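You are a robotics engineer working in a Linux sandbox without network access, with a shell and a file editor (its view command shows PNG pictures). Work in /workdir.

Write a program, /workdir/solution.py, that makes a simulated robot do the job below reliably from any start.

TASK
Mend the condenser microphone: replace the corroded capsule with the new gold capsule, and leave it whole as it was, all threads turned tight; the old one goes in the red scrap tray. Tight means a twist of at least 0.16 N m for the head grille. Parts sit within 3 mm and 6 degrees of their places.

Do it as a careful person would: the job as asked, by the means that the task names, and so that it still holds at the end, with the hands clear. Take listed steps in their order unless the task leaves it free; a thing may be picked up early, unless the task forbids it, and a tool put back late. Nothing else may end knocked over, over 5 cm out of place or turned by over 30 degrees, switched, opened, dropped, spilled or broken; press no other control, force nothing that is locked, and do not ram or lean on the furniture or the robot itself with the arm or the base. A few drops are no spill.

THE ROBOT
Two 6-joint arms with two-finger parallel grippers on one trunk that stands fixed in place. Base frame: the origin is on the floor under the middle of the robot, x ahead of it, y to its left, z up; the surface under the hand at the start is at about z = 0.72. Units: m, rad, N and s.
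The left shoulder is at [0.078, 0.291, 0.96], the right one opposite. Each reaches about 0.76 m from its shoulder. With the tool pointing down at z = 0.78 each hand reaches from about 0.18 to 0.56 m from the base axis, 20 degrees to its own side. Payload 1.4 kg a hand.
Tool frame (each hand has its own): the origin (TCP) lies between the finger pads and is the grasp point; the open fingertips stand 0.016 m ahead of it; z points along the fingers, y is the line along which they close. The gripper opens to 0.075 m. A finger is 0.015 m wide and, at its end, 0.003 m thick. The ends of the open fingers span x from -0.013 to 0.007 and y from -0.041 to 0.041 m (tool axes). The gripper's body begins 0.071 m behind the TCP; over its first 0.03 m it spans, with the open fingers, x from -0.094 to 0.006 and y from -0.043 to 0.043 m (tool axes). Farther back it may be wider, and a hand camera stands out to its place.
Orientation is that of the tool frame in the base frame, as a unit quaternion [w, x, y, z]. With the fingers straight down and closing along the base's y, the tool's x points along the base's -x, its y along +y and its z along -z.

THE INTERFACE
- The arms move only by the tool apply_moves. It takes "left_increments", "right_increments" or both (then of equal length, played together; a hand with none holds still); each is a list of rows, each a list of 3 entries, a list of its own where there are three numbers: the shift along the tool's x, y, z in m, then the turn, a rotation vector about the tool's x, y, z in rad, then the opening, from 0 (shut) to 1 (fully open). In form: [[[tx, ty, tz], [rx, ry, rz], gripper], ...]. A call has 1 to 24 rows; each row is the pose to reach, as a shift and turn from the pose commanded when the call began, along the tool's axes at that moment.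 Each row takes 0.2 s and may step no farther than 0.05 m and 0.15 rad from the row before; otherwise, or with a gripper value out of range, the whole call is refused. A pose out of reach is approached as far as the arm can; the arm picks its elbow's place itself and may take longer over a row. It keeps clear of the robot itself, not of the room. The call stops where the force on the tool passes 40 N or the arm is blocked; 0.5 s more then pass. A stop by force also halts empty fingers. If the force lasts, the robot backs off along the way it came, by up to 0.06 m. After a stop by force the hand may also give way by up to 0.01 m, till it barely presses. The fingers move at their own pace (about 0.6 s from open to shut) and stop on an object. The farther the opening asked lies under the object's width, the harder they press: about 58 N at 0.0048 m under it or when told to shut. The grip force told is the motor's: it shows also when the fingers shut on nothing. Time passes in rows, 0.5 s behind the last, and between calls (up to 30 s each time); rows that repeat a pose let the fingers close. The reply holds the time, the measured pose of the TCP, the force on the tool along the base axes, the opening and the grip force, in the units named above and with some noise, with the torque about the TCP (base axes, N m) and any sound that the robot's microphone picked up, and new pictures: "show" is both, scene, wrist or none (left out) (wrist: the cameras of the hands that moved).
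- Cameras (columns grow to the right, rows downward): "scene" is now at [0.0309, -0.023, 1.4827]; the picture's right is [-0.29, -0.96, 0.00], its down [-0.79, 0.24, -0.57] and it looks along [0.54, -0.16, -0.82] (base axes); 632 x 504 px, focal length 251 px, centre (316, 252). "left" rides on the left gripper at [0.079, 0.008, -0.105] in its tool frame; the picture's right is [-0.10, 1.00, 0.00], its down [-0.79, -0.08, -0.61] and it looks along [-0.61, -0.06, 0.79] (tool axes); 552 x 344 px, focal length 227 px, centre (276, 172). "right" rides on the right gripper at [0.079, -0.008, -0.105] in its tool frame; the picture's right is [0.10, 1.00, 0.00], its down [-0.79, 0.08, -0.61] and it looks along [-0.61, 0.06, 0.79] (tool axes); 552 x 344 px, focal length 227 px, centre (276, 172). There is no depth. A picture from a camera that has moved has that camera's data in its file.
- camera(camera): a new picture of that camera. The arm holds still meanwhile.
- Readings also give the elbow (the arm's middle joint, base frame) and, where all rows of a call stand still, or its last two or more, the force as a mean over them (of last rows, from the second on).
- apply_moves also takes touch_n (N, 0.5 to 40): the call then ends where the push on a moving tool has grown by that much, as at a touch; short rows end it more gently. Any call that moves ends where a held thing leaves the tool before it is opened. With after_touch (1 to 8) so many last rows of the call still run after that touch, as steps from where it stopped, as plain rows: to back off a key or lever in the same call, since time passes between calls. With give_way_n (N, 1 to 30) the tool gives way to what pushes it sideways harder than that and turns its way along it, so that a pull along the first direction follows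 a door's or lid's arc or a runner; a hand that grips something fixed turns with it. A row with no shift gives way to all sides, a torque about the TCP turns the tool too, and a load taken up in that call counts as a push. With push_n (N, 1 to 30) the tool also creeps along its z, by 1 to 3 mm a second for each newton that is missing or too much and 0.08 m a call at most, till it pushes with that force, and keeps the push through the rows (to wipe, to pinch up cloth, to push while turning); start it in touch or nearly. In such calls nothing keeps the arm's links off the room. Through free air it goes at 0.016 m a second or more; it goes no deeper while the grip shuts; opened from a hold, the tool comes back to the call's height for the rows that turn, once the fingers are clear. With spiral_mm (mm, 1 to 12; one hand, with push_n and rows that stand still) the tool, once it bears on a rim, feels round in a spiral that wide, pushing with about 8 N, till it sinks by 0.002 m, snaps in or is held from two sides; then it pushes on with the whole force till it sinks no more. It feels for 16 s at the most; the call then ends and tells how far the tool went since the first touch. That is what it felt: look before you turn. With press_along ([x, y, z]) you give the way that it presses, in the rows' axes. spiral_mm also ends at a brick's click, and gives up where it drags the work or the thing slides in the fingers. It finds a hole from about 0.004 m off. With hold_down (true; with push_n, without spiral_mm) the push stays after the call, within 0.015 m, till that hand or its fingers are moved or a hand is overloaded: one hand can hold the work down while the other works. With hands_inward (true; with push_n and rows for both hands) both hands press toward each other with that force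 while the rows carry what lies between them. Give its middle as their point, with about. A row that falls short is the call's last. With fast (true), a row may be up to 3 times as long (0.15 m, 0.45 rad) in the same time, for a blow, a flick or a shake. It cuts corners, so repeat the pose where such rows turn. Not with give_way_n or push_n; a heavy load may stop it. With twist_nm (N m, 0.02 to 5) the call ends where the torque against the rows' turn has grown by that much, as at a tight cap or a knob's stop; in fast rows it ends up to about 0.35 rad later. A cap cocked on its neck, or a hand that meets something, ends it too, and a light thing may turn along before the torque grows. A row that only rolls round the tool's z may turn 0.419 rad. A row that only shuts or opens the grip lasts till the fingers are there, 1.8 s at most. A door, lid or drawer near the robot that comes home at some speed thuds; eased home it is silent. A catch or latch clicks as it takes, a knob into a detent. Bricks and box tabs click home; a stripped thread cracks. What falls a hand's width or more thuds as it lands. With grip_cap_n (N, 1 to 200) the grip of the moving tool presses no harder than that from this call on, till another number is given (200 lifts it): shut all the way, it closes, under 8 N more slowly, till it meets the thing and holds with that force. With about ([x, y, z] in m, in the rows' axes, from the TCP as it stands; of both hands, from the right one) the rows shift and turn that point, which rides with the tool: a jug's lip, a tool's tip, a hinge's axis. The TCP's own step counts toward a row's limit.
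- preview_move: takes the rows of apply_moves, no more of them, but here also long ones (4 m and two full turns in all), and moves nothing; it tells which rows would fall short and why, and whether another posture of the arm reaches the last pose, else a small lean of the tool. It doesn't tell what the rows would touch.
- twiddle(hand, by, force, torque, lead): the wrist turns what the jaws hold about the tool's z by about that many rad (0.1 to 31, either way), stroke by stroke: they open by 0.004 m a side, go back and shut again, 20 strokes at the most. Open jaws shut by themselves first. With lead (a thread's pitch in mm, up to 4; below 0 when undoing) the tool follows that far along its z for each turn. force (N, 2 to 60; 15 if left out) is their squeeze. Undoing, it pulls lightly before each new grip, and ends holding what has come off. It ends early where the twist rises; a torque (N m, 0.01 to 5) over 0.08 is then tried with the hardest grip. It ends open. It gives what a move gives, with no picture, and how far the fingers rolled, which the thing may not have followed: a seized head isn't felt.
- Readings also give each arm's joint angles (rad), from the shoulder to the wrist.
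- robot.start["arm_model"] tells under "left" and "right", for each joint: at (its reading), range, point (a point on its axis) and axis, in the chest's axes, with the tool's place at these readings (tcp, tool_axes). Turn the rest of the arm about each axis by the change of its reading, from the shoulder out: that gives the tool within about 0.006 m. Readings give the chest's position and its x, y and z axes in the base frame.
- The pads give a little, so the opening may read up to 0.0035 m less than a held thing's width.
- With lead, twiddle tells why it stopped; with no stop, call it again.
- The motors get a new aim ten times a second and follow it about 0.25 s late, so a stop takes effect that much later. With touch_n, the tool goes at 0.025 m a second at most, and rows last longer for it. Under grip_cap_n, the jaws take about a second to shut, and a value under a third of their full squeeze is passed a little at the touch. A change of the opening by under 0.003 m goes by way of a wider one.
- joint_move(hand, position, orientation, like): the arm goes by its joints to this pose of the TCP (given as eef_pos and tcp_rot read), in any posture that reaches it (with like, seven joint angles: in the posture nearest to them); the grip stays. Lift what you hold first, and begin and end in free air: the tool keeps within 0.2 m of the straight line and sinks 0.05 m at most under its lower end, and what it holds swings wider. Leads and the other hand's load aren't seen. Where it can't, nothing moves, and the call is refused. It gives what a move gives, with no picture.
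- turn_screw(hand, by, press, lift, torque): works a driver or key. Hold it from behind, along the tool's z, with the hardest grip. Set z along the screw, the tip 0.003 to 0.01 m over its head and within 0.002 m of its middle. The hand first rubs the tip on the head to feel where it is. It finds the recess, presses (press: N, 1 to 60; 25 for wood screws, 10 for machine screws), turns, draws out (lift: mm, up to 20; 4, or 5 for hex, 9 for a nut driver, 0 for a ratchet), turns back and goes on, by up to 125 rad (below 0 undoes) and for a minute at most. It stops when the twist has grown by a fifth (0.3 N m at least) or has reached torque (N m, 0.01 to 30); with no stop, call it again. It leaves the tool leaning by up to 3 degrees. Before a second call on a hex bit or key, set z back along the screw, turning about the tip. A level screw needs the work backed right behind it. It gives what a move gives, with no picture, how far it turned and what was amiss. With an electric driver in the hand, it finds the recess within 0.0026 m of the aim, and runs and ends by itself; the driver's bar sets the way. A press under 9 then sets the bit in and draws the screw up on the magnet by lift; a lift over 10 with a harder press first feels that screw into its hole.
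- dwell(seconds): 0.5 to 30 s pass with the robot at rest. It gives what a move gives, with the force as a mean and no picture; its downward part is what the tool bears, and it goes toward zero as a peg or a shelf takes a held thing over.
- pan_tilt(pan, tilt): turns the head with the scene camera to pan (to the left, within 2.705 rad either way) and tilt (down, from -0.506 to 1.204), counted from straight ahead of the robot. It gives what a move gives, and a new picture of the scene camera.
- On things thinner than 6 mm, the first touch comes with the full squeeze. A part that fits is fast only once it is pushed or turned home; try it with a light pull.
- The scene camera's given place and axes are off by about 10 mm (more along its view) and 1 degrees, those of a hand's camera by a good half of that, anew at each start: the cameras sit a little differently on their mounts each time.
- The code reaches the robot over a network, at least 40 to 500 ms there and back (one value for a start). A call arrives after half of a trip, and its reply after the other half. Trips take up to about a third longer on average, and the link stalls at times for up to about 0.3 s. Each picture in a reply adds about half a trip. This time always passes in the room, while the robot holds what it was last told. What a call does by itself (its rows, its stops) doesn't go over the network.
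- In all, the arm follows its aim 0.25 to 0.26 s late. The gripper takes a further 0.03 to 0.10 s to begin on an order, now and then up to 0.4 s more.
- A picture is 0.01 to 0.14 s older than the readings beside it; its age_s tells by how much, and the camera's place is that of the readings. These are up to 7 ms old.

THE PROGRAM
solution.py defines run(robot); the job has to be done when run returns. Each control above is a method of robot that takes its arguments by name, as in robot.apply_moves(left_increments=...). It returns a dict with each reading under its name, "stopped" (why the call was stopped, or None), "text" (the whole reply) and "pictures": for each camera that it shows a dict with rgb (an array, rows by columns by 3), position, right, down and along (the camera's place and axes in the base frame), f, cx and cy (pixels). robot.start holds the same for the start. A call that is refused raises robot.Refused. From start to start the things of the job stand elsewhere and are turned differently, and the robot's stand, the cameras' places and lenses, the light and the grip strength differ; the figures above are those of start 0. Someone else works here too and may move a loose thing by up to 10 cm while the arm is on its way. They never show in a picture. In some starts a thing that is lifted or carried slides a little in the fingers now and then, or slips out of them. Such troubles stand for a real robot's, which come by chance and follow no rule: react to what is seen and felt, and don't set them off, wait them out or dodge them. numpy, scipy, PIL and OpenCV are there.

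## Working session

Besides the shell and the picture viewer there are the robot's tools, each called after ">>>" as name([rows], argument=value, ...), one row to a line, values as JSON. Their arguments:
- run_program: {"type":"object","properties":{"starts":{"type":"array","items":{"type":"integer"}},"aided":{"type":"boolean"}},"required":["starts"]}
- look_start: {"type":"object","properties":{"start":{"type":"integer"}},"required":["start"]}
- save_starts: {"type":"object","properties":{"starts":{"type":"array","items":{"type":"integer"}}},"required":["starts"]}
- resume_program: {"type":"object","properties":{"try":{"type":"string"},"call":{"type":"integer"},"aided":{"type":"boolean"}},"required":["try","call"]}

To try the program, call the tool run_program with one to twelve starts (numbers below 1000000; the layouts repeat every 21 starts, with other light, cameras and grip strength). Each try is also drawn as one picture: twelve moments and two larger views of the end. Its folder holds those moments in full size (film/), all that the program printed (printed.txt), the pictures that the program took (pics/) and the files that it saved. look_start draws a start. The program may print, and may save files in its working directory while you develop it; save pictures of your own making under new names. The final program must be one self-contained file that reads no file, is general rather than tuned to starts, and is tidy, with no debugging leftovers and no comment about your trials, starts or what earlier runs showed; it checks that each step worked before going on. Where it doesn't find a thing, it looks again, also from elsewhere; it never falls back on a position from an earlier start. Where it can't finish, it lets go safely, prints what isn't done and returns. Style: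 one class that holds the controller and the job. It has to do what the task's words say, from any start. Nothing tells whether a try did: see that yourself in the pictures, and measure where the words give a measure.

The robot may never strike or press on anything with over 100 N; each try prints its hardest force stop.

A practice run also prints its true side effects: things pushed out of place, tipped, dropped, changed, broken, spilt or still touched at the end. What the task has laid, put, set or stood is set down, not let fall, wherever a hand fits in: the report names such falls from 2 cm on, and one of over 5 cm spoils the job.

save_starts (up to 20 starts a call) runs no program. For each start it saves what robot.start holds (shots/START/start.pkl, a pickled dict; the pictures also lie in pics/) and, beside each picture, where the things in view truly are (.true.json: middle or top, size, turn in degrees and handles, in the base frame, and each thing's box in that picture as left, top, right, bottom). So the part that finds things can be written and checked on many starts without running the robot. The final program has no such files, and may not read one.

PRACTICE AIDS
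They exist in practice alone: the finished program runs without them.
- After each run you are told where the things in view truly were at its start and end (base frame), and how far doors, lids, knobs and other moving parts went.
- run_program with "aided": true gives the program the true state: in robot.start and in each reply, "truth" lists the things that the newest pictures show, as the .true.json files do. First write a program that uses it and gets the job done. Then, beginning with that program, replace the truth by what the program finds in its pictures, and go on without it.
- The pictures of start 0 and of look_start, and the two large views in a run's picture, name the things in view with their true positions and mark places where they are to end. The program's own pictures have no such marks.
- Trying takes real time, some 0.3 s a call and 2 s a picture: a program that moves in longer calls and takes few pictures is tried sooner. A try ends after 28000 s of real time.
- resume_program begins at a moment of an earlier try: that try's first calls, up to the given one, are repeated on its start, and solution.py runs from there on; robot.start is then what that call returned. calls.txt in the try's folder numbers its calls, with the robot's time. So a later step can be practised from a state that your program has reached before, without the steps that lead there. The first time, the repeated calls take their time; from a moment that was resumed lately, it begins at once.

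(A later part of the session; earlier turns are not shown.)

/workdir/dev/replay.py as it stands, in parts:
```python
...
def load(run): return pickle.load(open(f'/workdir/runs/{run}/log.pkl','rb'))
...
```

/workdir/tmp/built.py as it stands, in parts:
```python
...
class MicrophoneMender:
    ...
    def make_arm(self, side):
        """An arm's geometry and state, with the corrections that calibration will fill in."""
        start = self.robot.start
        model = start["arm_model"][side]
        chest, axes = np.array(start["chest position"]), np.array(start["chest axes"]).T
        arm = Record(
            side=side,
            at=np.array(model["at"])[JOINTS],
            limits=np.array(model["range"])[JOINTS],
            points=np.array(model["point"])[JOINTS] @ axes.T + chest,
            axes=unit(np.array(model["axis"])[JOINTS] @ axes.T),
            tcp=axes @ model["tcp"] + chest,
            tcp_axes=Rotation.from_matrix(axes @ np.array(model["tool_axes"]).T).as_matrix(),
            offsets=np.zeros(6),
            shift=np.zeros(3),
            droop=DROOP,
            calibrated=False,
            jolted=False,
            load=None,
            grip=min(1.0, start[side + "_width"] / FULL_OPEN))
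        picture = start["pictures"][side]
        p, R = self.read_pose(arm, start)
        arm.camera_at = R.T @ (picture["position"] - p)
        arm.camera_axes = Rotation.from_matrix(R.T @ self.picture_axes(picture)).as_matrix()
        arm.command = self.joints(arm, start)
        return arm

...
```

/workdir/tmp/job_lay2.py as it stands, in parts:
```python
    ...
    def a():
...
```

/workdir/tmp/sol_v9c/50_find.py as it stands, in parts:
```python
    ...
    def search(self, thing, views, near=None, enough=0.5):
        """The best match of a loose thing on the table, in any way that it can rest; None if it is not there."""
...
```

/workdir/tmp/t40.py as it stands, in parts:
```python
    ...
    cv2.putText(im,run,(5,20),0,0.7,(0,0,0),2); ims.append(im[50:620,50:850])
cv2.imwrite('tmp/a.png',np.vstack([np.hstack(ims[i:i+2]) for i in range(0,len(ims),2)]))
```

```bash
cd /workdir && dev/final.sh && awk 'length>130{print FILENAME": "FNR": "length}' solution.py; python - <<'E'
import re,ast
s=open('/workdir/solution.py').read()
names=re.findall(r'def (\w+)',s)+re.findall(r'^([A-Z_]+(?:, [A-Z_]+)*) =',s,re.M)
for n in names:
    for k in n.split(', '):
        if len(re.findall(r'\b'+k+r'\b',s))<2: print('unused',k)
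print(len(s.splitlines()),'lines'); print([l for l in s.splitlines() if re.search(r'open\(|pickle|truth|imwrite|start \d|trial',l)])
E
python -m pyflakes solution.py 2>/dev/null; md5sum solution.py; cp solution.py tmp/final_v9.py; cat sol/50_find.py | sed -n 1,181p
```

```text
unused __init__
unused run
1839 lines
[]
71007c7587827009f55871657d2d72bb  solution.py

    # ------------------------------------------------------------------ finding things

    def others(self, *these):
        return [thing for thing in self.things
                if thing.p is not None and thing.on not in ("hand", "lost") and all(thing is not one for one in these)]

    def riders(self, thing):
        return [other for other in self.others() if thing is self.mic and other.on in ("mic", "thread")]

    @staticmethod
    def stain(name, colour):
        """How well colours (relative to the table's) fit the name, from 0 to 1."""
        r, g, b = np.moveaxis(colour, -1, 0)
        yellow, red, light = (r - b) / (r + b + 0.2), (r - g) / (r + g + 0.2), (r + g + b) / 3
        if name == "gold":
            return ramp(yellow, 0.27, 0.42) * ramp(red, 0.28, 0.2)
        if name == "red":
            return ramp(red, 0.18, 0.28)
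        if name == "dark":
            return ramp(light, 0.7, 0.5) * ramp(np.abs(yellow), 0.25, 0.15) * ramp(red, 0.2, 0.1)
        return ramp(light, 0.45, 0.6) * ramp(np.abs(yellow), 0.14, 0.08)

    def stain_map(self, name, views, height, others):
        """The stain on the level plane at this height over the table, and how many views show each cell."""
        total, count = np.zeros(GRID.shape[:2]), np.zeros(GRID.shape[:2])
        for view in views:
            clear = (view.off_hand > 3).astype(np.uint8)
            for thing in others + view.load:
                skin = thing.p + thing.shape.skin @ thing.R.T
                if ((skin - view.p) @ view.R[:, 2]).min() > 0.02:
                    cv2.fillConvexPoly(clear, cv2.convexHull(self.project(view, skin).astype(np.int32)), 0)
            pixels = self.project(view, GRID + UP * (self.level + height))
            seen = self.sample(cv2.erode(clear, np.ones((5, 5), np.uint8)), pixels) > 0
            total += seen * self.stain(name, self.sample(view.colour, pixels))
            count += seen
        return total / np.maximum(count, 1), count

    def shows(self, view, spot, margin=8):
        pixel = self.project(view, spot)
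        inside = np.all((pixel > margin) & (pixel < 2 * view.centre - margin))
        return inside and self.sample(view.off_hand, pixel[None])[0] > margin / 2

    def snap_to(self, guess, views, others, reach):
        """Slide a guess over the table onto its edges; returns the score."""
        step = max(1.6 * min(np.linalg.norm(view.p - guess.p) / view.f for view in views), reach / 14)
        marks = np.arange(-reach, reach + step, step)
        shift, score = self.slide(guess, views, lattice(marks, marks, [0.0]), others)
        guess.p = guess.p + shift
        return score

    def search(self, thing, views, near=None, enough=0.5):
        """The best match of a loose thing on the table, in any way that it can rest; None if it is not there."""
        others, guesses = self.others(thing, *self.riders(thing)), []
        shape = self.make_shape(WHOLE) if thing is self.mic and self.grille.on == "thread" else thing.shape
        odds = np.where(self.bare | (thing is self.gold), 1.0, 0.6)
        wanted = odds * (np.min([self.range_to(arm, GRID) for arm in self.arms.values()], axis=0) < 0.67)
        wanted *= self.table if near is None else np.linalg.norm((GRID - near)[..., :2], axis=2) < 0.16
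        if thing is not self.mic:
            wanted *= np.linalg.norm((GRID - self.mic.p)[..., :2], axis=2) > 0.048
        for height, tilt, headings in thing.rests:
            share, count = self.stain_map(thing.stain, views, height + thing.heart, others)
            size = np.median(np.linalg.norm(shape.skin[:, :2], axis=1)) / CELL / 2
            score = ndimage.gaussian_filter(share * count / (count + 0.15 * len(views)), size) * wanted
            peaks = np.argwhere((score == ndimage.maximum_filter(score, 9)) & (score > max(0.15, 0.5 * score.max())))
            for peak in sorted(map(tuple, peaks), key=lambda peak: -score[peak])[:4]:
                spot = GRID[peak] + UP * (self.level + height)
                close = sorted((view for view in views if self.shows(view, spot)),
                               key=lambda view: np.linalg.norm(view.p - spot))[:5]
                for yaw in np.arange(headings if close else 0) * np.pi / 8:
                    guess = Record(shape=shape, p=spot, R=turn(UP * yaw) @ turn(tilt), views=close, odds=odds[peak])
                    guess.score = self.snap_to(guess, close, others, 4 * size * CELL)
                    guesses.append(guess)
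        guesses.sort(key=lambda guess: -guess.score)
        fits = [self.fit(guess, guess.views, [0.01, 0.01, 0.001, 0.01, 0.01, 0.3], others) for guess in guesses[:6]]
        for fit in fits:
            pixels = [self.project(view, fit.p + UP * thing.heart + lattice(*[[-0.002, 0.002]] * 3)) for view in fit.views]
            stain = max(self.stain(thing.stain, self.sample(view.colour, spots)).max() for view, spots in zip(fit.views, pixels))
            fit.score = fit.support * (1 + stain) * (1 + fit.odds) / 4
        best = max(fits, key=lambda fit: fit.score, default=None)
        return best if best and best.score > enough else None

    def sight_mic(self, views, near=None):
        """The microphone as a freshly calibrated hand sees it, the table's height being in doubt; or None."""
        level, fits = self.level, []
        for rise in (0.0, -0.008, 0.008, -0.016, 0.016, -0.024, 0.024):
            self.level = level + rise
            guess = self.search(self.mic, views, near, enough=0.35)
            if guess:
                fits.append(self.fit(guess, guess.views, [0.01] * 3 + [0.005] * 3, self.others(self.mic, *self.riders(self.mic))))
                if fits[-1].support > 0.65:
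                    break
        self.level = level
        return max(fits, key=lambda fit: fit.support, default=None)

    def search_tray(self, views):
        """Update the tray's place from as much of it as the views show; False if that is too little."""
        shares, counts = np.stack([self.stain_map("red", views, height, self.others()) for height in (0.004, TRAY[2])], 1)
        evidence = ((2 * np.where(counts > 0, shares, 1).min(0) - 1) * (counts[1] > 0)).astype(np.float32)
        marks, best = np.arange(-24, 25) * CELL, Record(score=0.25)
        drift = 0 if self.tray.p is None else 0.3 * np.linalg.norm(GRID - self.tray.p * [1, 1, 0], axis=2)
        for yaw in np.arange(24) * np.pi / 24:
            local = np.abs(lattice(marks, marks, [0.0]) @ turn(UP * yaw))
            inside = np.all(local < TRAY / 2, axis=1).reshape(len(marks), -1).astype(np.float32)
            score = cv2.GaussianBlur(cv2.filter2D(evidence, -1, inside / inside.sum()), (0, 0), 1.5) - drift
            if score.max() > best.score:
                best = Record(score=score.max(), p=GRID.reshape(-1, 3)[score.argmax()] + UP * self.level, R=turn(UP * yaw))
        if best.score > 0.25:
            self.tray.p, self.tray.R = best.p, best.R
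        return best.score > 0.25

    def read_badge(self, view):
        """The heading of the microphone's front badge, if this view shows the whole of it."""
        angles = bearing(view.p - self.mic.p) + np.radians(np.arange(-70, 71))
        outward = np.c_[np.cos(angles), np.sin(angles), 0 * angles]
        heights = np.array([0.049, 0.057, 0.0585, 0.069, 0.0705, 0.078])
        pixels = self.project(view, self.mic.p + (0.026 * outward[:, None] + heights[:, None] * UP) @ self.mic.R.T)
        light = self.sample(view.colour[..., 0], pixels)
        shade = light[:, 1:-1].mean(1) / (light[:, [0, -1]].mean(1) + 0.02)
        steps = np.gradient(ndimage.gaussian_filter1d(shade, 2))
        first = (steps[58:] - steps[:-58]).argmax()
        if self.sample(view.off_hand, pixels[first:first + 59]).min() < 3 or shade[first + 5:first + 54].mean() > 0.7:
            return None
        return angles[first + 29] if min(steps[first + 58], -steps[first]) > 0.015 else None

    def note_facing(self, views):
        angles = [angle for angle in map(self.read_badge, views) if angle is not None]
        if angles:
            self.facing = bearing(np.median([heading(angle) for angle in angles], axis=0))

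    def card_face(self, marks):
        """Points all over the instruction card that leans back behind the work, if enough of these landmarks lie on it."""
        def depth(plane, spots):
            return plane[0] + plane[1] * spots[:, 1] + plane[2] * (spots[:, 2] - self.level)

        if len(marks) > 15:
            plane = least_squares(lambda plane: depth(plane, marks) - marks[:, 0], [np.median(marks[:, 0]) - 0.08, 0, 0.55],
                                  loss="cauchy", f_scale=0.005).x
            marks = marks[np.abs(depth(plane, marks) - marks[:, 0]) < 0.01]
        if len(marks) <= 15:
            return np.zeros((0, 3))
        right, left = np.percentile(marks[:, 1], [4, 96])
        face = lattice([0.0], np.arange(right - 0.03, left + 0.04, 0.008), self.level + np.arange(0, 0.26, 0.008))
        face[:, 0] = depth(plane, face)
        return face

    def map_table(self, arm, views):
        """Note the table's extent and all that stands on it besides the things of the job."""
        share, count = self.stain_map("plain", views, 0.005, self.others())
        labels, _ = ndimage.label((share > 0.6) & (count > 0))
        plain = labels == np.bincount(labels.ravel())[1:].argmax() + 1
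        extent = np.zeros(plain.shape, np.uint8)
        cv2.fillConvexPoly(extent, cv2.convexHull(np.argwhere(plain)[:, ::-1].astype(np.int32)), 1)
        self.table = extent > 0
        low = GRID[ndimage.binary_erosion(self.table, iterations=2) & (share < 0.35) & (count > 1)] + UP * (self.level + 0.018)
        marks = arm.landmarks
        tall = marks[np.all((marks > (0.3, -0.5, self.level + 0.03)) & (marks < (0.9, 0.6, 1.05)), axis=1)]
        tall = np.unique(np.round(tall / 0.01), axis=0) * 0.01
        tall = tall[cKDTree(tall).query(tall, 5)[0][:, -1] < 0.03] if len(tall) > 5 else tall
        tall = tall[np.linalg.norm((tall - self.mic.p)[:, :2], axis=1) > 0.06]
        margins = lattice([-0.015], [-0.04, 0, 0.04], [-0.03, 0.02])
        self.clutter = np.vstack([low, (tall[:, None] + margins).reshape(-1, 3)])
        for thing, radius in ((self.mic, 0.066), (self.gold, 0.026), (self.tray, 0.11)):
            if thing.p is not None:
                self.clutter = self.clutter[np.linalg.norm((self.clutter - thing.p)[:, :2], axis=1) > radius]
        self.clutter = np.vstack([self.clutter, self.card_face(tall)])
        self.bare = cKDTree(self.clutter[:, :2]).query(GRID[..., :2])[0] > 0.008

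    # ------------------------------------------------------------------ keeping track

    def look(self, arm):
        view = self.develop(self.view_of(arm.side, self.play(arm, [arm.command], show="wrist")))
        if arm.load:
            self.gauge_hold(arm, view)
        return view

    @staticmethod
    def held(arm, p, R):
        """The hand's load with the tool at this pose."""
        return Record(shape=arm.load.shape, p=p + R @ arm.hold.p, R=R @ arm.hold.R)
```

```bash
cd /workdir && sed -n 201,311p sol/50_find.py; diff <(cat tmp/final_v8.py) solution.py | grep -c '^[<>]'
```

```text
    def put(self, thing, fit, on="table"):
        """Note a thing's new pose; what sits on it goes along."""
        for rider in self.riders(thing):
            rider.p = rider.p + (fit.p - thing.p) + (fit.R - thing.R) @ UP * rider.seat
        thing.p, thing.R, thing.on = fit.p, fit.R, on

    @staticmethod
    def yaw_slack(thing, view):
        """A standing disc shows its turn from above, but hardly from in front."""
        return 0.006 + 0.3 * ramp(unit(view.p - thing.p)[2], 0.4, 0.65)

    def track(self, thing, view):
        """Refit a thing that should be on the table at its known place; False if it is not."""
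        guess, others = Record(**vars(thing)), self.others(thing)
        guess.R, tilt = (np.eye(3), 0.018) if thing is self.mic else (guess.R, 0.008)
        slack = [0.005, 0.005, 0.003, tilt, tilt, self.yaw_slack(thing, view)]
        fits = [self.fit(guess, [view], slack, others)]
        self.snap_to(guess, [view], others, 0.012)
        best = max(fits + [self.fit(guess, [view], slack, others)], key=lambda fit: fit.support)
        if best.support < FAIR_FIT:
            return False
        self.put(thing, best)
        if thing is self.mic:
            self.note_facing([view])
        return True

    def track_rider(self, thing, view, enough=FAIR_FIT):
        """Refit a thing that should sit on the microphone; False if it does not."""
        seats, spin = [(UP * thing.seat, turn(UP * bearing(thing.R[:, 0])))], 0.3
        if thing.on == "thread":
            seats.insert(0, (UP * GRILLE_SEAT, np.eye(3)))
        elif thing is self.grille:
            seats += [(UP * thing.seat + 0.009 * heading(yaw), turn(0.2 * cross(UP, heading(yaw))))
                      for yaw in np.arange(8) * np.pi / 4]
            if thing.on == "mic":
                seats.insert(0, ((thing.p - self.mic.p) @ self.mic.R, self.mic.R.T @ thing.R))
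        elif thing.on == "mic" and self.yaw_slack(thing, view) < 0.1:
            spin = self.yaw_slack(thing, view)
        else:
            seats += [(UP * thing.seat, turn(UP * yaw)) for yaw in np.arange(8) * np.pi / 8]
        fits = [self.fit(Record(shape=thing.shape, p=self.mic.p + self.mic.R @ p, R=self.mic.R @ R), [view],
                         [0.0005 + p[0] ** 2 * 30, 0.0005 + p[1] ** 2 * 30, 0.003, 0.02, 0.02, spin], self.others(thing))
                for p, R in seats]
        best = max(fits, key=lambda fit: fit.support + 0.03 * (fit is fits[0]))
        if best.support > enough:
            self.put(thing, best, thing.on if thing.on == "thread" else "mic")
        return best.support > enough

    def confirm(self, arm, thing):
        """Look at a thing and refit it; a setback if it is no longer where it was."""
        view = self.look(arm)
        base = self.mic if thing.on in ("mic", "thread") else thing
        if not self.track(base, view):
            fit = self.search(base, [view], near=base.p)
            if fit and fit.score > 0.65:
                self.put(base, fit)
            else:
                base.on = "lost"
            raise self.Setback(f"the {base.name} is not where it was")
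        if thing.on == "mic" and not self.track_rider(thing, view):
            thing.on = "lost"
            raise self.Setback(f"the {thing.name} is not on the microphone")
        return view

    def overlook(self, arm, spot):
        """Joint readings for a close look at a spot of the table, or None."""
        out, obstacles = unit((spot - arm.points[0]) * [1, 1, 0]), self.obstacles(arm)
        for back in np.arange(0.04, 0.25, 0.04):
            p = (spot - back * out) * [1, 1, 0] + UP * (self.level + 0.215)
            stance = self.stance(arm, p, tool_axes(bearing(out), 0.08 + 3 * back), FULL_OPEN, obstacles)
            if stance:
                return stance.q
        return None

    def lookouts(self, spot=None):
        """Look over the table from more and more places, first at the spot; with a loaded hand, or else with both in turn."""
        arms = sorted(self.arms.values(), key=lambda arm: (not arm.calibrated, spot is not None and self.range_to(arm, spot)))
        for arm in [self.carrier()] if self.carrier() else arms:
            self.take_over(arm)
            views, batches = [], [[self.survey_joints(arm, *place) for place in batch] for batch in LOOKOUTS]
            for batch in batches if spot is None else [[self.overlook(arm, spot)]] + batches:
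                for q in (q for q in batch if q is not None):
                    self.go(arm, q, FULL_OPEN)
                    views.append(self.look(arm))
                if views:
                    yield views

    def lies_in_tray(self, views):
        share, count = self.stain_map("dark", views, 0.012, self.others(self.old))
        inside = np.all(np.abs((GRID - self.tray.p) @ self.tray.R)[..., :2] < TRAY[:2] / 2 - 0.012, axis=2)
        return (share * (count > 0))[inside].sum() * CELL ** 2 > 2e-4

    def find_tray(self):
        if not any(self.search_tray(views) for views in self.lookouts()):
            raise self.Trouble("the scrap tray cannot be found")

    def find(self, thing):
        """Look for a thing whose place is no longer known: on the microphone, in the tray and on the table."""
        could_ride = thing is self.grille or (thing is not self.mic and not self.riders(self.mic))
        for views in self.lookouts(thing.p):
            if could_ride and any(self.track(self.mic, view) and self.track_rider(thing, view, 0.65) for view in views[-3:]):
                return
            if thing is self.old and self.search_tray(views) and self.lies_in_tray(views):
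                thing.on, thing.p, thing.home = "tray", None, True
                return
            fits = [self.search(thing, views, near) for near in (thing.p, None)]
            fit = max(filter(None, fits), key=lambda fit: fit.score, default=None)
            if fit and fit.score > np.interp(len(views), [1, 4, 7, 9], [0.66, 0.6, 0.6, 0.5]):
                self.put(thing, fit)
                return self.note_facing(views if thing is self.mic else [])
        raise self.Setback(f"the {thing.name} cannot be found")
219
```

>>> run_program(starts=[150,151,152,153,154,155,156,157,158,159,160,161], aided=false)

```text
start 150: the program ran to its end; ended at 427 s after 181 calls; force stops 0; side effects: none; picture: runs/044_start150/film.png
truly, at the start (base frame, m): microphone body middle [0.524, 0.206, 0.777], turned -106.0 degrees; gold capsule middle [0.536, 0.419, 0.744], turned -11.0 degrees; head grille middle [0.524, 0.206, 0.852], turned -106.0 degrees; red scrap tray top [0.536, 0.058, 0.724], turned 14.0 degrees; capsule holder middle [0.563, 0.351, 0.729], turned -87.0 degrees; red scrap tray middle [0.536, 0.058, 0.732], turned 14.0 degrees
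truly, at the end (base frame, m): microphone body middle [0.525, 0.204, 0.777], turned -111.0 degrees; head grille middle [0.525, 0.204, 0.852], turned 47.0 degrees; corroded capsule middle [0.527, 0.057, 0.732], turned -61.0 degrees; red scrap tray top [0.536, 0.058, 0.724], turned 14.0 degrees; capsule holder middle [0.563, 0.351, 0.729], turned -87.0 degrees
The corroded capsule is in the scrap tray.
The gold capsule is seated.
The grille is screwed back on tight.

start 151: the program ran to its end; ended at 752 s after 320 calls; force stops 0; side effects: none; picture: runs/044_start151/film.png
truly, at the start (base frame, m): microphone body middle [0.416, 0.192, 0.777], turned -97.0 degrees; gold capsule middle [0.588, 0.145, 0.744], turned 66.0 degrees; head grille middle [0.416, 0.192, 0.852], turned -97.0 degrees; red scrap tray top [0.518, -0.158, 0.724], turned -74.0 degrees; capsule holder middle [0.55, 0.323, 0.729], turned -94.0 degrees; red scrap tray middle [0.518, -0.158, 0.732], turned -74.0 degrees
truly, at the end (base frame, m): microphone body middle [0.42, 0.189, 0.777], turned -104.0 degrees; head grille middle [0.42, 0.189, 0.852], turned 141.0 degrees; corroded capsule middle [0.51, -0.154, 0.732], turned -135.0 degrees; red scrap tray top [0.518, -0.157, 0.724], turned -74.0 degrees; capsule holder middle [0.55, 0.323, 0.729], turned -94.0 degrees
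Trying again: the grille slipped out of the fingers.
Trying again: the grille is not tight on its seat.
The corroded capsule is in the scrap tray.
The gold capsule is seated.
The grille is screwed back on tight.

start 152: the program ran to its end; ended at 618 s after 235 calls; force stops 0; side effects: none; picture: runs/044_start152/film.png
truly, at the start (base frame, m): microphone body middle [0.5, 0.049, 0.777], turned -96.0 degrees; gold capsule middle [0.478, -0.055, 0.744], turned -145.0 degrees; head grille middle [0.5, 0.049, 0.852], turned -96.0 degrees; red scrap tray top [0.479, -0.298, 0.724], turned -88.0 degrees; red scrap tray middle [0.479, -0.298, 0.732], turned -88.0 degrees; capsule holder middle [0.488, 0.232, 0.729], turned -102.0 degrees
truly, at the end (base frame, m): microphone body middle [0.486, 0.058, 0.777], turned -95.0 degrees; head grille middle [0.486, 0.058, 0.852], turned -2.0 degrees; corroded capsule middle [0.481, -0.296, 0.732], turned -91.0 degrees; red scrap tray top [0.479, -0.298, 0.724], turned -88.0 degrees; red scrap tray middle [0.479, -0.298, 0.732], turned -88.0 degrees; capsule holder middle [0.488, 0.232, 0.729], turned -102.0 degrees
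The corroded capsule is in the scrap tray.
The gold capsule is seated.
The grille is screwed back on tight.

start 153: the program ran to its end; ended at 546 s after 202 calls; force stops 0; side effects: none; picture: runs/044_start153/film.png
truly, at the start (base frame, m): microphone body middle [0.476, 0.1, 0.777], turned -58.0 degrees; gold capsule middle [0.655, 0.246, 0.744], turned 177.0 degrees; head grille middle [0.476, 0.1, 0.852], turned -58.0 degrees; red scrap tray top [0.546, -0.258, 0.724], turned -89.0 degrees; capsule holder middle [0.563, 0.27, 0.729], turned -90.0 degrees; red scrap tray middle [0.546, -0.258, 0.732], turned -89.0 degrees
truly, at the end (base frame, m): microphone body middle [0.475, 0.098, 0.777], turned -63.0 degrees; head grille middle [0.475, 0.098, 0.852], turned 42.0 degrees; corroded capsule middle [0.554, -0.26, 0.732], turned -80.0 degrees; red scrap tray top [0.546, -0.258, 0.724], turned -89.0 degrees; red scrap tray middle [0.546, -0.258, 0.732], turned -89.0 degrees; capsule holder middle [0.563, 0.27, 0.729], turned -90.0 degrees
The corroded capsule is in the scrap tray.
The gold capsule is seated.
The grille is screwed back on tight.

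start 154: the program ran to its end; ended at 481 s after 189 calls; force stops 0; side effects: none; picture: runs/044_start154/film.png
truly, at the start (base frame, m): microphone body middle [0.432, 0.168, 0.777], turned -85.0 degrees; gold capsule middle [0.524, 0.179, 0.744], turned -30.0 degrees; head grille middle [0.432, 0.168, 0.852], turned -85.0 degrees; red scrap tray top [0.45, -0.15, 0.724], turned -64.0 degrees; red scrap tray middle [0.45, -0.15, 0.732], turned -64.0 degrees; capsule holder middle [0.521, 0.32, 0.729], turned -117.0 degrees
truly, at the end (base frame, m): microphone body middle [0.431, 0.167, 0.777], turned -86.0 degrees; head grille middle [0.431, 0.167, 0.852], turned -4.0 degrees; corroded capsule middle [0.456, -0.153, 0.732], turned -146.0 degrees; red scrap tray top [0.45, -0.15, 0.724], turned -64.0 degrees; capsule holder middle [0.521, 0.32, 0.729], turned -117.0 degrees; red scrap tray middle [0.45, -0.15, 0.732], turned -64.0 degrees
The corroded capsule is in the scrap tray.
The gold capsule is seated.
The grille is screwed back on tight.

start 155: the program ran to its end; ended at 546 s after 204 calls; force stops 0; side effects: none; picture: runs/044_start155/film.png
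truly, at the start (base frame, m): microphone body middle [0.465, 0.126, 0.777], turned -133.0 degrees; gold capsule middle [0.445, -0.008, 0.744], turned 0.0 degrees; head grille middle [0.465, 0.126, 0.852], turned -133.0 degrees; red scrap tray top [0.441, -0.258, 0.724], turned -88.0 degrees; red scrap tray middle [0.441, -0.258, 0.732], turned -88.0 degrees; capsule holder middle [0.475, 0.248, 0.729], turned -88.0 degrees
truly, at the end (base frame, m): microphone body middle [0.466, 0.124, 0.777], turned -136.0 degrees; head grille middle [0.466, 0.124, 0.852], turned -24.0 degrees; corroded capsule middle [0.42, -0.236, 0.732], turned -147.0 degrees; red scrap tray top [0.438, -0.257, 0.724], turned -89.0 degrees; red scrap tray middle [0.438, -0.257, 0.732], turned -89.0 degrees; capsule holder middle [0.475, 0.248, 0.729], turned -88.0 degrees
Trying again: the grille slipped out of the fingers.
The corroded capsule is in the scrap tray.
The gold capsule is seated.
The grille is screwed back on tight.

start 156: the program ran to its end; ended at 570 s after 209 calls; force stops 0; side effects: none; picture: runs/044_start156/film.png
truly, at the start (base frame, m): microphone body middle [0.393, 0.142, 0.777], turned -80.0 degrees; gold capsule middle [0.466, 0.052, 0.744], turned -150.0 degrees; head grille middle [0.393, 0.142, 0.852], turned -80.0 degrees; red scrap tray top [0.446, -0.213, 0.724], turned -121.0 degrees; capsule holder middle [0.482, 0.288, 0.729], turned -63.0 degrees; red scrap tray middle [0.446, -0.213, 0.732], turned -121.0 degrees; yellow jack plug middle [0.608, 0.339, 0.727], turned 180.0 degrees; yellow jack plug middle [0.643, 0.339, 0.727], turned 180.0 degrees
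truly, at the end (base frame, m): microphone body middle [0.392, 0.141, 0.777], turned -84.0 degrees; head grille middle [0.392, 0.141, 0.852], turned 10.0 degrees; corroded capsule middle [0.447, -0.208, 0.732], turned -118.0 degrees; red scrap tray top [0.446, -0.213, 0.724], turned -121.0 degrees; capsule holder middle [0.482, 0.288, 0.729], turned -63.0 degrees; red scrap tray middle [0.446, -0.213, 0.732], turned -121.0 degrees
Trying again: the corroded capsule is not on the microphone.
Trying again: the grille slipped out of the fingers.
The corroded capsule is in the scrap tray.
The gold capsule is seated.
The grille is screwed back on tight.

start 157: the program ran to its end; ended at 491 s after 200 calls; force stops 0; side effects: none; picture: runs/044_start157/film.png
truly, at the start (base frame, m): microphone body middle [0.541, 0.224, 0.777], turned -118.0 degrees; gold capsule middle [0.503, 0.437, 0.744], turned -11.0 degrees; head grille middle [0.541, 0.224, 0.852], turned -118.0 degrees; red scrap tray top [0.445, -0.143, 0.724], turned -95.0 degrees; red scrap tray middle [0.445, -0.143, 0.732], turned -95.0 degrees; capsule holder middle [0.48, 0.384, 0.729], turned -85.0 degrees
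truly, at the end (base frame, m): microphone body middle [0.542, 0.225, 0.777], turned -117.0 degrees; head grille middle [0.542, 0.225, 0.852], turned 9.0 degrees; corroded capsule middle [0.453, -0.132, 0.739], turned -61.0 degrees; red scrap tray top [0.445, -0.143, 0.724], turned -95.0 degrees; capsule holder middle [0.48, 0.384, 0.729], turned -85.0 degrees; red scrap tray middle [0.445, -0.143, 0.732], turned -95.0 degrees; yellow jack plug middle [0.608, 0.439, 0.727], turned 180.0 degrees
Trying again: the corroded capsule is out of reach.
The corroded capsule is in the scrap tray.
The gold capsule is seated.
The grille is screwed back on tight.

start 158: the program ran to its end; ended at 509 s after 195 calls; force stops 0; side effects: none; picture: runs/044_start158/film.png
truly, at the start (base frame, m): microphone body middle [0.519, 0.148, 0.777], turned -58.0 degrees; gold capsule middle [0.546, 0.269, 0.744], turned 46.0 degrees; head grille middle [0.519, 0.148, 0.852], turned -58.0 degrees; red scrap tray top [0.523, -0.172, 0.724], turned -71.0 degrees; capsule holder middle [0.471, 0.342, 0.729], turned -98.0 degrees; red scrap tray middle [0.523, -0.172, 0.732], turned -71.0 degrees
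truly, at the end (base frame, m): microphone body middle [0.518, 0.146, 0.777], turned -63.0 degrees; head grille middle [0.518, 0.146, 0.852], turned 39.0 degrees; corroded capsule middle [0.516, -0.14, 0.739], turned -54.0 degrees; red scrap tray top [0.523, -0.172, 0.724], turned -71.0 degrees; capsule holder middle [0.471, 0.342, 0.729], turned -98.0 degrees; yellow jack plug middle [0.608, 0.389, 0.727], turned 180.0 degrees
The corroded capsule is in the scrap tray.
The gold capsule is seated.
The grille is screwed back on tight.

start 159: the program ran to its end; ended at 621 s after 225 calls; force stops 0; side effects: none; picture: runs/044_start159/film.png
truly, at the start (base frame, m): microphone body middle [0.431, 0.137, 0.777], turned -145.0 degrees; gold capsule middle [0.481, 0.398, 0.744], turned -38.0 degrees; head grille middle [0.431, 0.137, 0.852], turned -145.0 degrees; red scrap tray top [0.413, -0.152, 0.724], turned -128.0 degrees; capsule holder middle [0.439, 0.317, 0.729], turned -116.0 degrees; red scrap tray middle [0.413, -0.152, 0.732], turned -128.0 degrees; yellow jack plug middle [0.558, 0.39, 0.727], turned -180.0 degrees; yellow jack plug middle [0.592, 0.39, 0.727], turned 180.0 degrees
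truly, at the end (base frame, m): microphone body middle [0.432, 0.136, 0.777], turned -150.0 degrees; head grille middle [0.432, 0.136, 0.852], turned -24.0 degrees; corroded capsule middle [0.398, -0.123, 0.732], turned 153.0 degrees; red scrap tray top [0.413, -0.152, 0.724], turned -128.0 degrees; capsule holder middle [0.439, 0.317, 0.729], turned -116.0 degrees; yellow jack plug middle [0.558, 0.39, 0.727], turned -180.0 degrees; red scrap tray middle [0.413, -0.152, 0.732], turned -128.0 degrees; yellow session lead middle [0.575, 0.525, 0.723]; yellow jack plug middle [0.592, 0.39, 0.727], turned 180.0 degrees
Trying again: the gold capsule slipped out of the fingers.
The corroded capsule is in the scrap tray.
The gold capsule is seated.
The grille is screwed back on tight.

start 160: the program ran to its end; ended at 468 s after 184 calls; force stops 0; side effects: none; picture: runs/044_start160/film.png
truly, at the start (base frame, m): microphone body middle [0.494, 0.219, 0.777], turned -44.0 degrees; gold capsule middle [0.401, 0.371, 0.744], turned 33.0 degrees; head grille middle [0.494, 0.219, 0.852], turned -44.0 degrees; red scrap tray top [0.414, 0.034, 0.724], turned 73.0 degrees; red scrap tray middle [0.414, 0.034, 0.732], turned 73.0 degrees; capsule holder middle [0.483, 0.355, 0.729], turned -107.0 degrees; yellow jack plug middle [0.608, 0.39, 0.727], turned -180.0 degrees
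truly, at the end (base frame, m): microphone body middle [0.495, 0.219, 0.777], turned -44.0 degrees; head grille middle [0.495, 0.219, 0.852], turned 65.0 degrees; corroded capsule middle [0.418, 0.036, 0.732], turned -115.0 degrees; red scrap tray top [0.414, 0.034, 0.724], turned 73.0 degrees; capsule holder middle [0.483, 0.355, 0.729], turned -107.0 degrees; yellow jack plug middle [0.608, 0.39, 0.727], turned -180.0 degrees
The corroded capsule is in the scrap tray.
The gold capsule is seated.
The grille is screwed back on tight.

start 161: the program ran to its end; ended at 585 s after 227 calls; force stops 0; side effects: none; picture: runs/044_start161/film.png
truly, at the start (base frame, m): microphone body middle [0.323, 0.179, 0.777], turned -76.0 degrees; gold capsule middle [0.43, 0.209, 0.728], turned 180.0 degrees; head grille middle [0.323, 0.179, 0.852], turned -76.0 degrees; red scrap tray top [0.454, -0.015, 0.724], turned 58.0 degrees; capsule holder middle [0.418, 0.292, 0.729], turned -96.0 degrees; red scrap tray middle [0.454, -0.015, 0.732], turned 58.0 degrees; yellow jack plug middle [0.558, 0.339, 0.727], turned 180.0 degrees; yellow jack plug middle [0.593, 0.339, 0.727], turned 180.0 degrees; yellow session lead middle [0.575, 0.475, 0.723]; green jack plug middle [0.625, 0.339, 0.727], turned 180.0 degrees
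truly, at the end (base frame, m): microphone body middle [0.324, 0.176, 0.777], turned -80.0 degrees; head grille middle [0.324, 0.176, 0.852], turned 1.0 degrees; corroded capsule middle [0.454, -0.014, 0.732], turned -128.0 degrees; red scrap tray top [0.454, -0.015, 0.724], turned 58.0 degrees; capsule holder middle [0.418, 0.292, 0.729], turned -96.0 degrees; yellow jack plug middle [0.558, 0.339, 0.727], turned 180.0 degrees; yellow session lead middle [0.575, 0.475, 0.723]; yellow jack plug middle [0.593, 0.339, 0.727], turned 180.0 degrees
Trying again: the grille cannot be put down as it is held.
The corroded capsule is in the scrap tray.
The gold capsule is seated.
The grille is screwed back on tight.
```

```bash
md5sum /workdir/solution.py
```

```text
71007c7587827009f55871657d2d72bb  /workdir/solution.py
```

View /workdir/runs/044_start151/film.png

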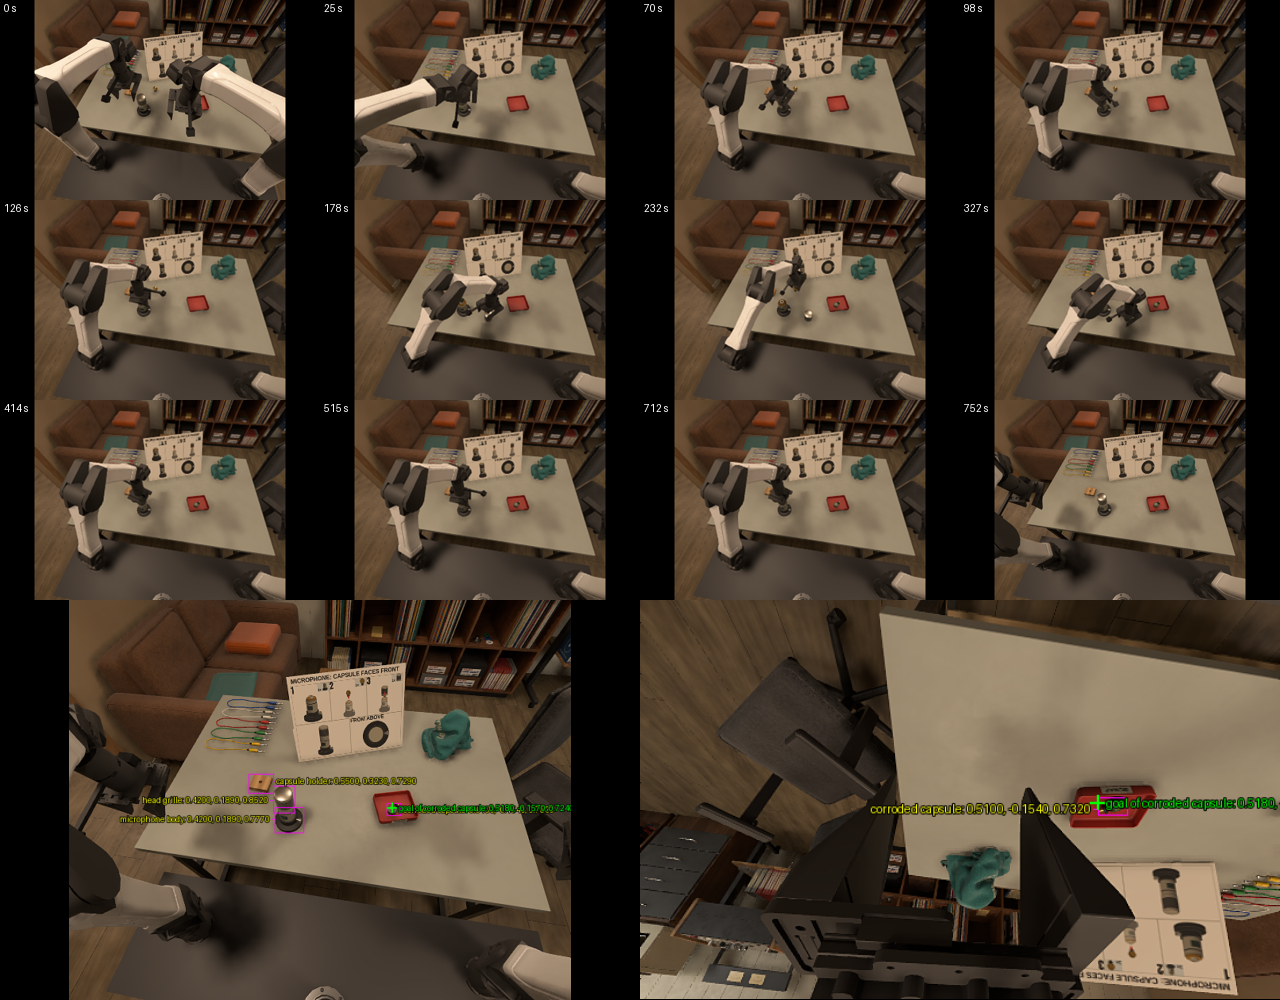

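```bash
cd /workdir && ls runs/044_start151 runs/044_start151/film; ls runs/044_start151/pics | grep png | tr '\n' ' '; echo; sed -n 150,325p runs/044_start151/calls.txt | cut -c1-200
```

```text
runs/044_start151:
calls.txt
film
film.png
pics
printed.txt
solution.py

runs/044_start151/film:
00_0s.png
01_25s.png
02_70s.png
03_98s.png
04_126s.png
05_178s.png
06_232s.png
07_327s.png
08_414s.png
09_515s.png
10_712s.png
11_752s.png
000_left.png 000_right.png 000_scene.png 002_left.png 004_left.png 005_left.png 007_left.png 008_left.png 010_left.png 011_left.png 013_left.png 014_left.png 016_left.png 017_left.png 019_left.png 020_left.png 024_left.png 026_left.png 079_left.png 084_left.png 089_left.png 092_left.png 094_left.png 097_left.png 100_left.png 103_left.png 105_left.png 112_left.png 114_left.png 116_left.png 119_left.png 121_left.png 126_left.png 128_left.png 132_left.png 140_left.png 142_left.png 144_left.png 147_left.png 156_left.png 158_left.png 160_left.png 163_left.png 166_left.png 168_left.png 172_left.png 189_left.png 243_left.png 246_left.png 248_left.png 289_left.png 292_left.png 295_left.png 315_left.png 367_left.png 
150 375.5 s apply_moves
151 376.7 s apply_moves
152 378.6 s apply_moves
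153 379.4 s apply_moves
154 384.6 s apply_moves
155 389.6 s apply_moves
156 391.2 s apply_moves
157 393.7 s apply_moves
158 399.9 s apply_moves
159 401.1 s apply_moves
160 403.8 s apply_moves
161 406.4 s apply_moves
162 413.8 s apply_moves
163 415.1 s apply_moves
164 417.7 s apply_moves
165 420.1 s apply_moves
166 426.3 s apply_moves
167 427.5 s apply_moves
168 430.1 s apply_moves
169 432.6 s apply_moves
170 439.6 s apply_moves
171 440.8 s apply_moves
172 443.4 s apply_moves
173 445.9 s apply_moves
174 451.7 s apply_moves
175 452.9 s apply_moves
176 455.6 s apply_moves
177 458.2 s apply_moves
178 460.0 s apply_moves
179 463.0 s apply_moves
180 464.8 s apply_moves
181 465.6 s apply_moves
182 466.4 s apply_moves
183 467.3 s apply_moves
184 468.1 s apply_moves
185 469.1 s apply_moves
186 469.9 s apply_moves
187 470.8 s apply_moves
188 471.6 s apply_moves
189 472.4 s apply_moves
190 473.2 s apply_moves
191 474.1 s apply_moves
192 474.9 s apply_moves
193 475.7 s apply_moves
194 476.6 s apply_moves
195 477.4 s apply_moves
196 478.3 s apply_moves
197 479.1 s apply_moves
198 479.9 s apply_moves
199 480.9 s apply_moves
200 482.1 s apply_moves
201 483.0 s apply_moves
202 485.8 s apply_moves
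203 486.6 s apply_moves
204 488.6 s apply_moves
205 489.4 s apply_moves
206 492.6 s apply_moves
207 493.4 s apply_moves
208 498.6 s apply_moves
209 503.6 s apply_moves
210 505.6 s apply_moves
211 508.3 s apply_moves
212 513.7 s apply_moves
213 515.2 s apply_moves
214 516.5 s apply_moves
215 519.3 s apply_moves
216 521.7 s apply_moves
217 527.1 s apply_moves
218 528.5 s apply_moves
219 529.8 s apply_moves
220 532.7 s apply_moves
221 535.1 s apply_moves
222 540.5 s apply_moves
223 542.0 s apply_moves
224 543.2 s apply_moves
225 546.0 s apply_moves
226 548.6 s apply_moves
227 554.1 s apply_moves
228 555.6 s apply_moves
229 556.8 s apply_moves
230 559.6 s apply_moves
231 562.1 s apply_moves
232 568.7 s apply_moves
233 570.1 s apply_moves
234 571.3 s apply_moves
235 574.4 s apply_moves
236 577.0 s apply_moves
237 580.9 s apply_moves
238 581.9 s apply_moves
239 583.0 s apply_moves
240 584.0 s apply_moves
241 585.0 s apply_moves
242 586.0 s apply_moves
243 587.1 s apply_moves
244 589.5 s apply_moves
245 590.4 s apply_moves
246 592.6 s apply_moves
247 595.4 s apply_moves
248 596.2 s apply_moves
249 599.4 s apply_moves
250 604.5 s apply_moves
251 605.3 s apply_moves
252 610.8 s apply_moves
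253 612.9 s apply_moves
254 614.7 s apply_moves
255 616.5 s apply_moves
256 621.5 s apply_moves
257 623.4 s apply_moves
258 625.2 s apply_moves
259 627.8 s apply_moves
260 628.8 s apply_moves
261 629.8 s apply_moves
262 630.9 s apply_moves
263 631.9 s apply_moves
264 632.9 s apply_moves
265 634.0 s apply_moves
266 635.1 s apply_moves
267 636.3 s apply_moves
268 638.1 s apply_moves
269 638.9 s apply_moves
270 644.1 s apply_moves
271 649.2 s apply_moves
272 650.8 s apply_moves
273 653.4 s apply_moves
274 660.5 s apply_moves
275 661.8 s apply_moves
276 664.4 s apply_moves
277 667.0 s apply_moves
278 673.6 s apply_moves
279 674.9 s apply_moves
280 677.5 s apply_moves
281 680.1 s apply_moves
282 686.8 s apply_moves
283 688.0 s apply_moves
284 690.6 s apply_moves
285 693.1 s apply_moves
286 699.3 s apply_moves
287 700.5 s apply_moves
288 703.1 s apply_moves
289 705.8 s apply_moves
290 712.4 s apply_moves
291 713.6 s apply_moves
292 716.3 s apply_moves
293 718.7 s apply_moves
294 720.6 s apply_moves
295 724.3 s apply_moves
296 726.2 s apply_moves
297 727.0 s apply_moves
298 727.8 s apply_moves
299 728.6 s apply_moves
300 729.4 s apply_moves
301 730.3 s apply_moves
302 731.1 s apply_moves
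303 731.9 s apply_moves
304 732.7 s apply_moves
305 733.6 s apply_moves
306 734.4 s apply_moves
307 735.2 s apply_moves
308 736.0 s apply_moves
309 736.9 s apply_moves
310 737.7 s apply_moves
311 738.7 s apply_moves
312 739.6 s apply_moves
313 740.4 s apply_moves
314 741.2 s apply_moves
315 742.2 s apply_moves
316 743.4 s apply_moves
317 744.3 s apply_moves
318 747.1 s apply_moves
319 747.9 s apply_moves
320 751.8 s apply_moves
```

```bash
cd /workdir && python - <<'E'
import cv2,numpy as np,json
ims=[]
for n in ('189','367','243','289'):
    im=cv2.imread(f'runs/044_start151/pics/{n}_left.png'); print(n,im.shape,{k:v for k,v in json.load(open(f'runs/044_start151/pics/{n}_left.json')).items() if k in('position','along')})
    im=np.clip(255*(im/255.)**0.7,0,255).astype(np.uint8)[::-1,::-1]
    h,w=im.shape[:2]; c=cv2.resize(im[h//2-110:h//2+110,w//2-80:w//2+80],None,fx=2.4,fy=2.4,interpolation=cv2.INTER_CUBIC)
    cv2.putText(c,n,(5,20),0,0.7,(0,255,0),2); ims.append(c)
cv2.imwrite('tmp/a.png',np.hstack(ims))
E
```

```text
189 (344, 552, 3) {'position': [0.3021, 0.2367, 0.9526], 'along': [0.561, -0.2369, -0.7932]}
367 (344, 552, 3) {'position': [0.3, 0.2307, 1.0221], 'along': [0.5851, -0.2238, -0.7795]}
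243 (344, 552, 3) {'position': [0.2999, 0.2297, 1.0243], 'along': [0.5875, -0.2118, -0.781]}
289 (344, 552, 3) {'position': [0.2983, 0.2376, 1.0144], 'along': [0.5724, -0.2217, -0.7895]}
```

View /workdir/tmp/a.png

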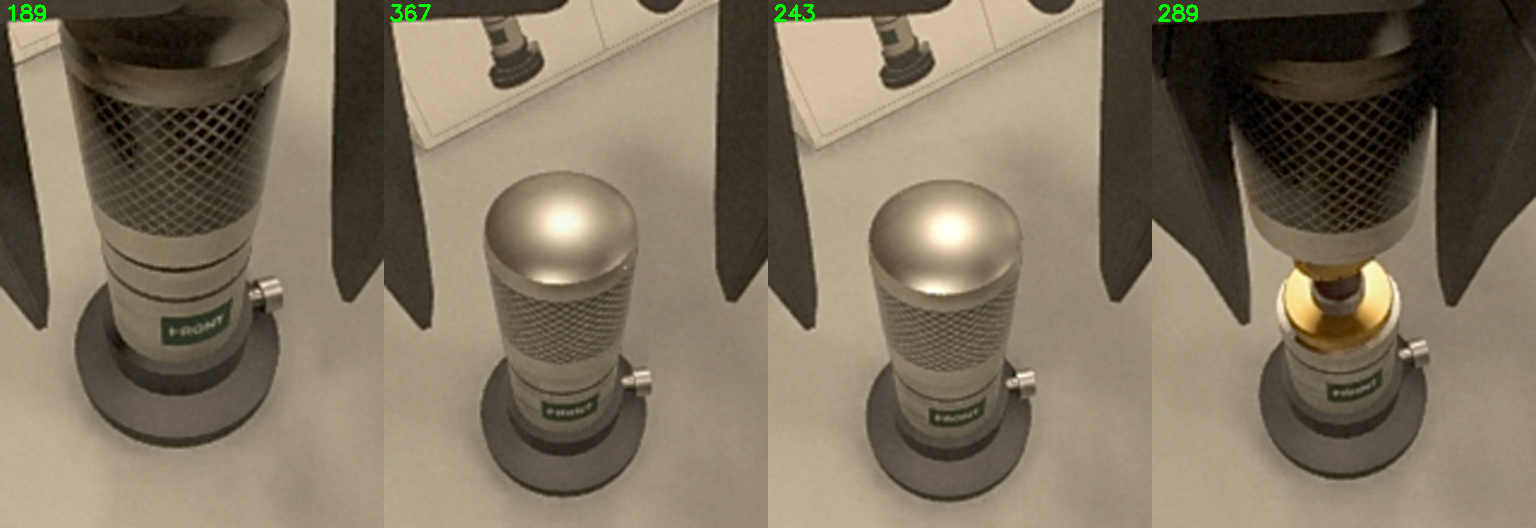

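```bash
cd /workdir && python - <<'E'
import cv2,numpy as np,glob,json,re
tiles=[]
for s in range(150,162):
    fs=sorted(glob.glob(f'runs/044_start{s}/pics/*_left.png'))
    def load(f): return np.ascontiguousarray(cv2.imread(f)[::-1,::-1])
    def gold(im):
        b,g,r=np.moveaxis(im.astype(float),-1,0); med=np.median(im.reshape(-1,3),0); b,g,r=b/med[0],g/med[1],r/med[2]
        m=((r-b)/(r+b+0.2)>0.35)&((r-g)/(r+g+0.2)<0.25); m[:,:190]=0; m[:,360:]=0; return m
    P=[np.array(json.load(open(f[:-3]+'json'))['position']) for f in fs]
    last=P[-1]
    # walk back: near the microphone, then away (grille pick), then near again
    k=len(fs)-1
    while np.linalg.norm((P[k]-last)[:2])<0.05 and P[k][2]>0.9: k-=1
    best=max(range(max(k-9,0),k+1),key=lambda i:(gold(load(fs[i])).sum()>250)*1000+i)
    row=[]
    for f,c in ((fs[best],None),(fs[-1],(276,205))):
        im=load(f)
        if c is None:
            m=np.argwhere(gold(im)); c=(int(np.median(m[:,1])),int(np.median(m[:,0]))+25) if len(m) else (276,200)
        im=np.clip(255*(im/255.)**0.7,0,255).astype(np.uint8); im=cv2.copyMakeBorder(im,100,100,100,100,0)
        t=cv2.resize(im[c[1]+100-85:c[1]+100+85,c[0]+100-52:c[0]+100+52],None,fx=1.9,fy=1.9,interpolation=cv2.INTER_CUBIC)
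        cv2.putText(t,f'{s} {f[-12:-9]}',(3,15),0,0.5,(0,255,0),1); row.append(t)
    tiles.append(np.hstack(row))
cv2.imwrite('tmp/a.png',np.vstack([np.hstack(tiles[i:i+4]) for i in (0,4,8)]))
for s in range(150,162):
    t=np.array([float(l.split()[1]) for l in open(f'runs/044_start{s}/calls.txt') if re.match(r'\d+ ',l)])
    print(s,np.diff(t)[-30:].round(1).tolist())
E
cat runs/044_start15[0-9]/printed.txt | sort | uniq -c
```

```text
150 [2.5, 6.2, 1.3, 2.6, 2.5, 1.9, 3.7, 1.9, 0.8, 0.9, 0.8, 0.8, 0.9, 0.8, 0.9, 0.8, 0.9, 0.8, 0.9, 0.8, 0.9, 0.9, 0.8, 0.8, 1.1, 1.2, 1.0, 2.9, 0.8, 4.5]
151 [1.2, 2.7, 2.4, 1.9, 3.7, 1.9, 0.8, 0.8, 0.8, 0.8, 0.9, 0.8, 0.8, 0.8, 0.9, 0.8, 0.8, 0.8, 0.9, 0.8, 1.0, 0.9, 0.8, 0.8, 1.0, 1.2, 0.9, 2.8, 0.8, 3.9]
152 [2.7, 2.6, 7.0, 1.2, 2.6, 2.4, 5.4, 1.2, 2.6, 2.3, 2.0, 4.5, 1.8, 0.8, 0.8, 0.8, 0.8, 0.8, 0.7, 0.8, 0.8, 0.8, 0.8, 1.0, 1.2, 1.0, 2.8, 0.7, 5.4, 1.7]
153 [6.8, 1.4, 2.8, 2.7, 6.0, 1.4, 2.8, 2.5, 1.8, 4.7, 2.0, 1.0, 1.0, 1.0, 1.0, 1.0, 1.1, 1.0, 1.0, 1.0, 1.0, 1.1, 1.0, 1.2, 1.4, 1.2, 3.1, 0.9, 5.1, 1.9]
154 [2.9, 6.4, 1.4, 2.7, 2.6, 2.3, 5.0, 2.0, 1.0, 1.0, 1.0, 1.0, 1.0, 1.0, 1.0, 1.0, 1.0, 1.0, 1.1, 0.9, 1.0, 1.0, 1.2, 1.0, 1.3, 1.4, 1.1, 3.1, 1.0, 4.4]
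155 [2.8, 7.0, 1.4, 2.9, 2.8, 1.9, 3.9, 2.1, 1.0, 1.1, 1.0, 1.1, 1.0, 1.1, 1.0, 1.1, 1.0, 1.1, 1.0, 1.1, 1.0, 1.1, 1.0, 1.1, 1.2, 1.5, 1.2, 3.1, 1.0, 4.9]
156 [2.5, 6.5, 1.4, 2.8, 2.5, 1.9, 4.6, 2.0, 1.1, 1.0, 1.1, 1.0, 1.2, 1.1, 1.0, 1.0, 1.1, 1.1, 1.0, 1.1, 1.1, 1.1, 1.1, 1.0, 1.3, 1.4, 1.3, 3.1, 1.1, 4.3]
157 [1.3, 2.6, 2.5, 1.6, 3.6, 1.9, 1.0, 0.9, 0.8, 0.9, 0.8, 0.9, 0.9, 0.8, 0.9, 0.8, 0.9, 0.9, 0.8, 0.9, 0.8, 0.8, 0.9, 0.8, 1.1, 1.2, 1.2, 2.8, 0.9, 4.5]
158 [2.5, 6.7, 1.3, 2.6, 2.5, 6.3, 1.3, 2.6, 2.7, 1.5, 4.6, 1.9, 0.8, 0.9, 0.9, 0.9, 0.9, 0.8, 0.9, 0.9, 0.8, 0.9, 0.9, 0.9, 1.1, 1.2, 1.1, 2.9, 0.9, 4.8]
159 [2.9, 6.5, 1.6, 2.9, 2.7, 1.6, 4.3, 2.1, 1.1, 1.2, 1.1, 1.0, 1.1, 1.1, 1.1, 1.1, 1.1, 1.1, 1.1, 1.2, 1.1, 1.1, 1.0, 1.1, 1.3, 1.5, 1.3, 3.1, 1.1, 4.8]
160 [2.5, 6.7, 1.3, 2.7, 2.5, 6.3, 1.3, 2.7, 2.5, 1.7, 4.6, 1.9, 0.9, 0.9, 0.9, 0.9, 0.9, 0.9, 0.9, 0.9, 0.9, 0.9, 0.9, 0.9, 1.1, 1.3, 1.1, 2.9, 0.9, 4.3]
161 [1.3, 2.8, 2.6, 6.9, 1.4, 2.8, 2.4, 1.9, 3.5, 1.9, 1.0, 0.9, 0.9, 1.0, 1.2, 0.9, 1.1, 1.0, 0.9, 1.0, 0.9, 1.0, 0.9, 1.0, 1.2, 1.4, 1.2, 3.0, 0.9, 3.7]
     10 The corroded capsule is in the scrap tray.
     10 The gold capsule is seated.
     10 The grille is screwed back on tight.
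      1 Trying again: the corroded capsule is not on the microphone.
      1 Trying again: the corroded capsule is out of reach.
      1 Trying again: the gold capsule slipped out of the fingers.
      1 Trying again: the grille is not tight on its seat.
      3 Trying again: the grille slipped out of the fingers.
```

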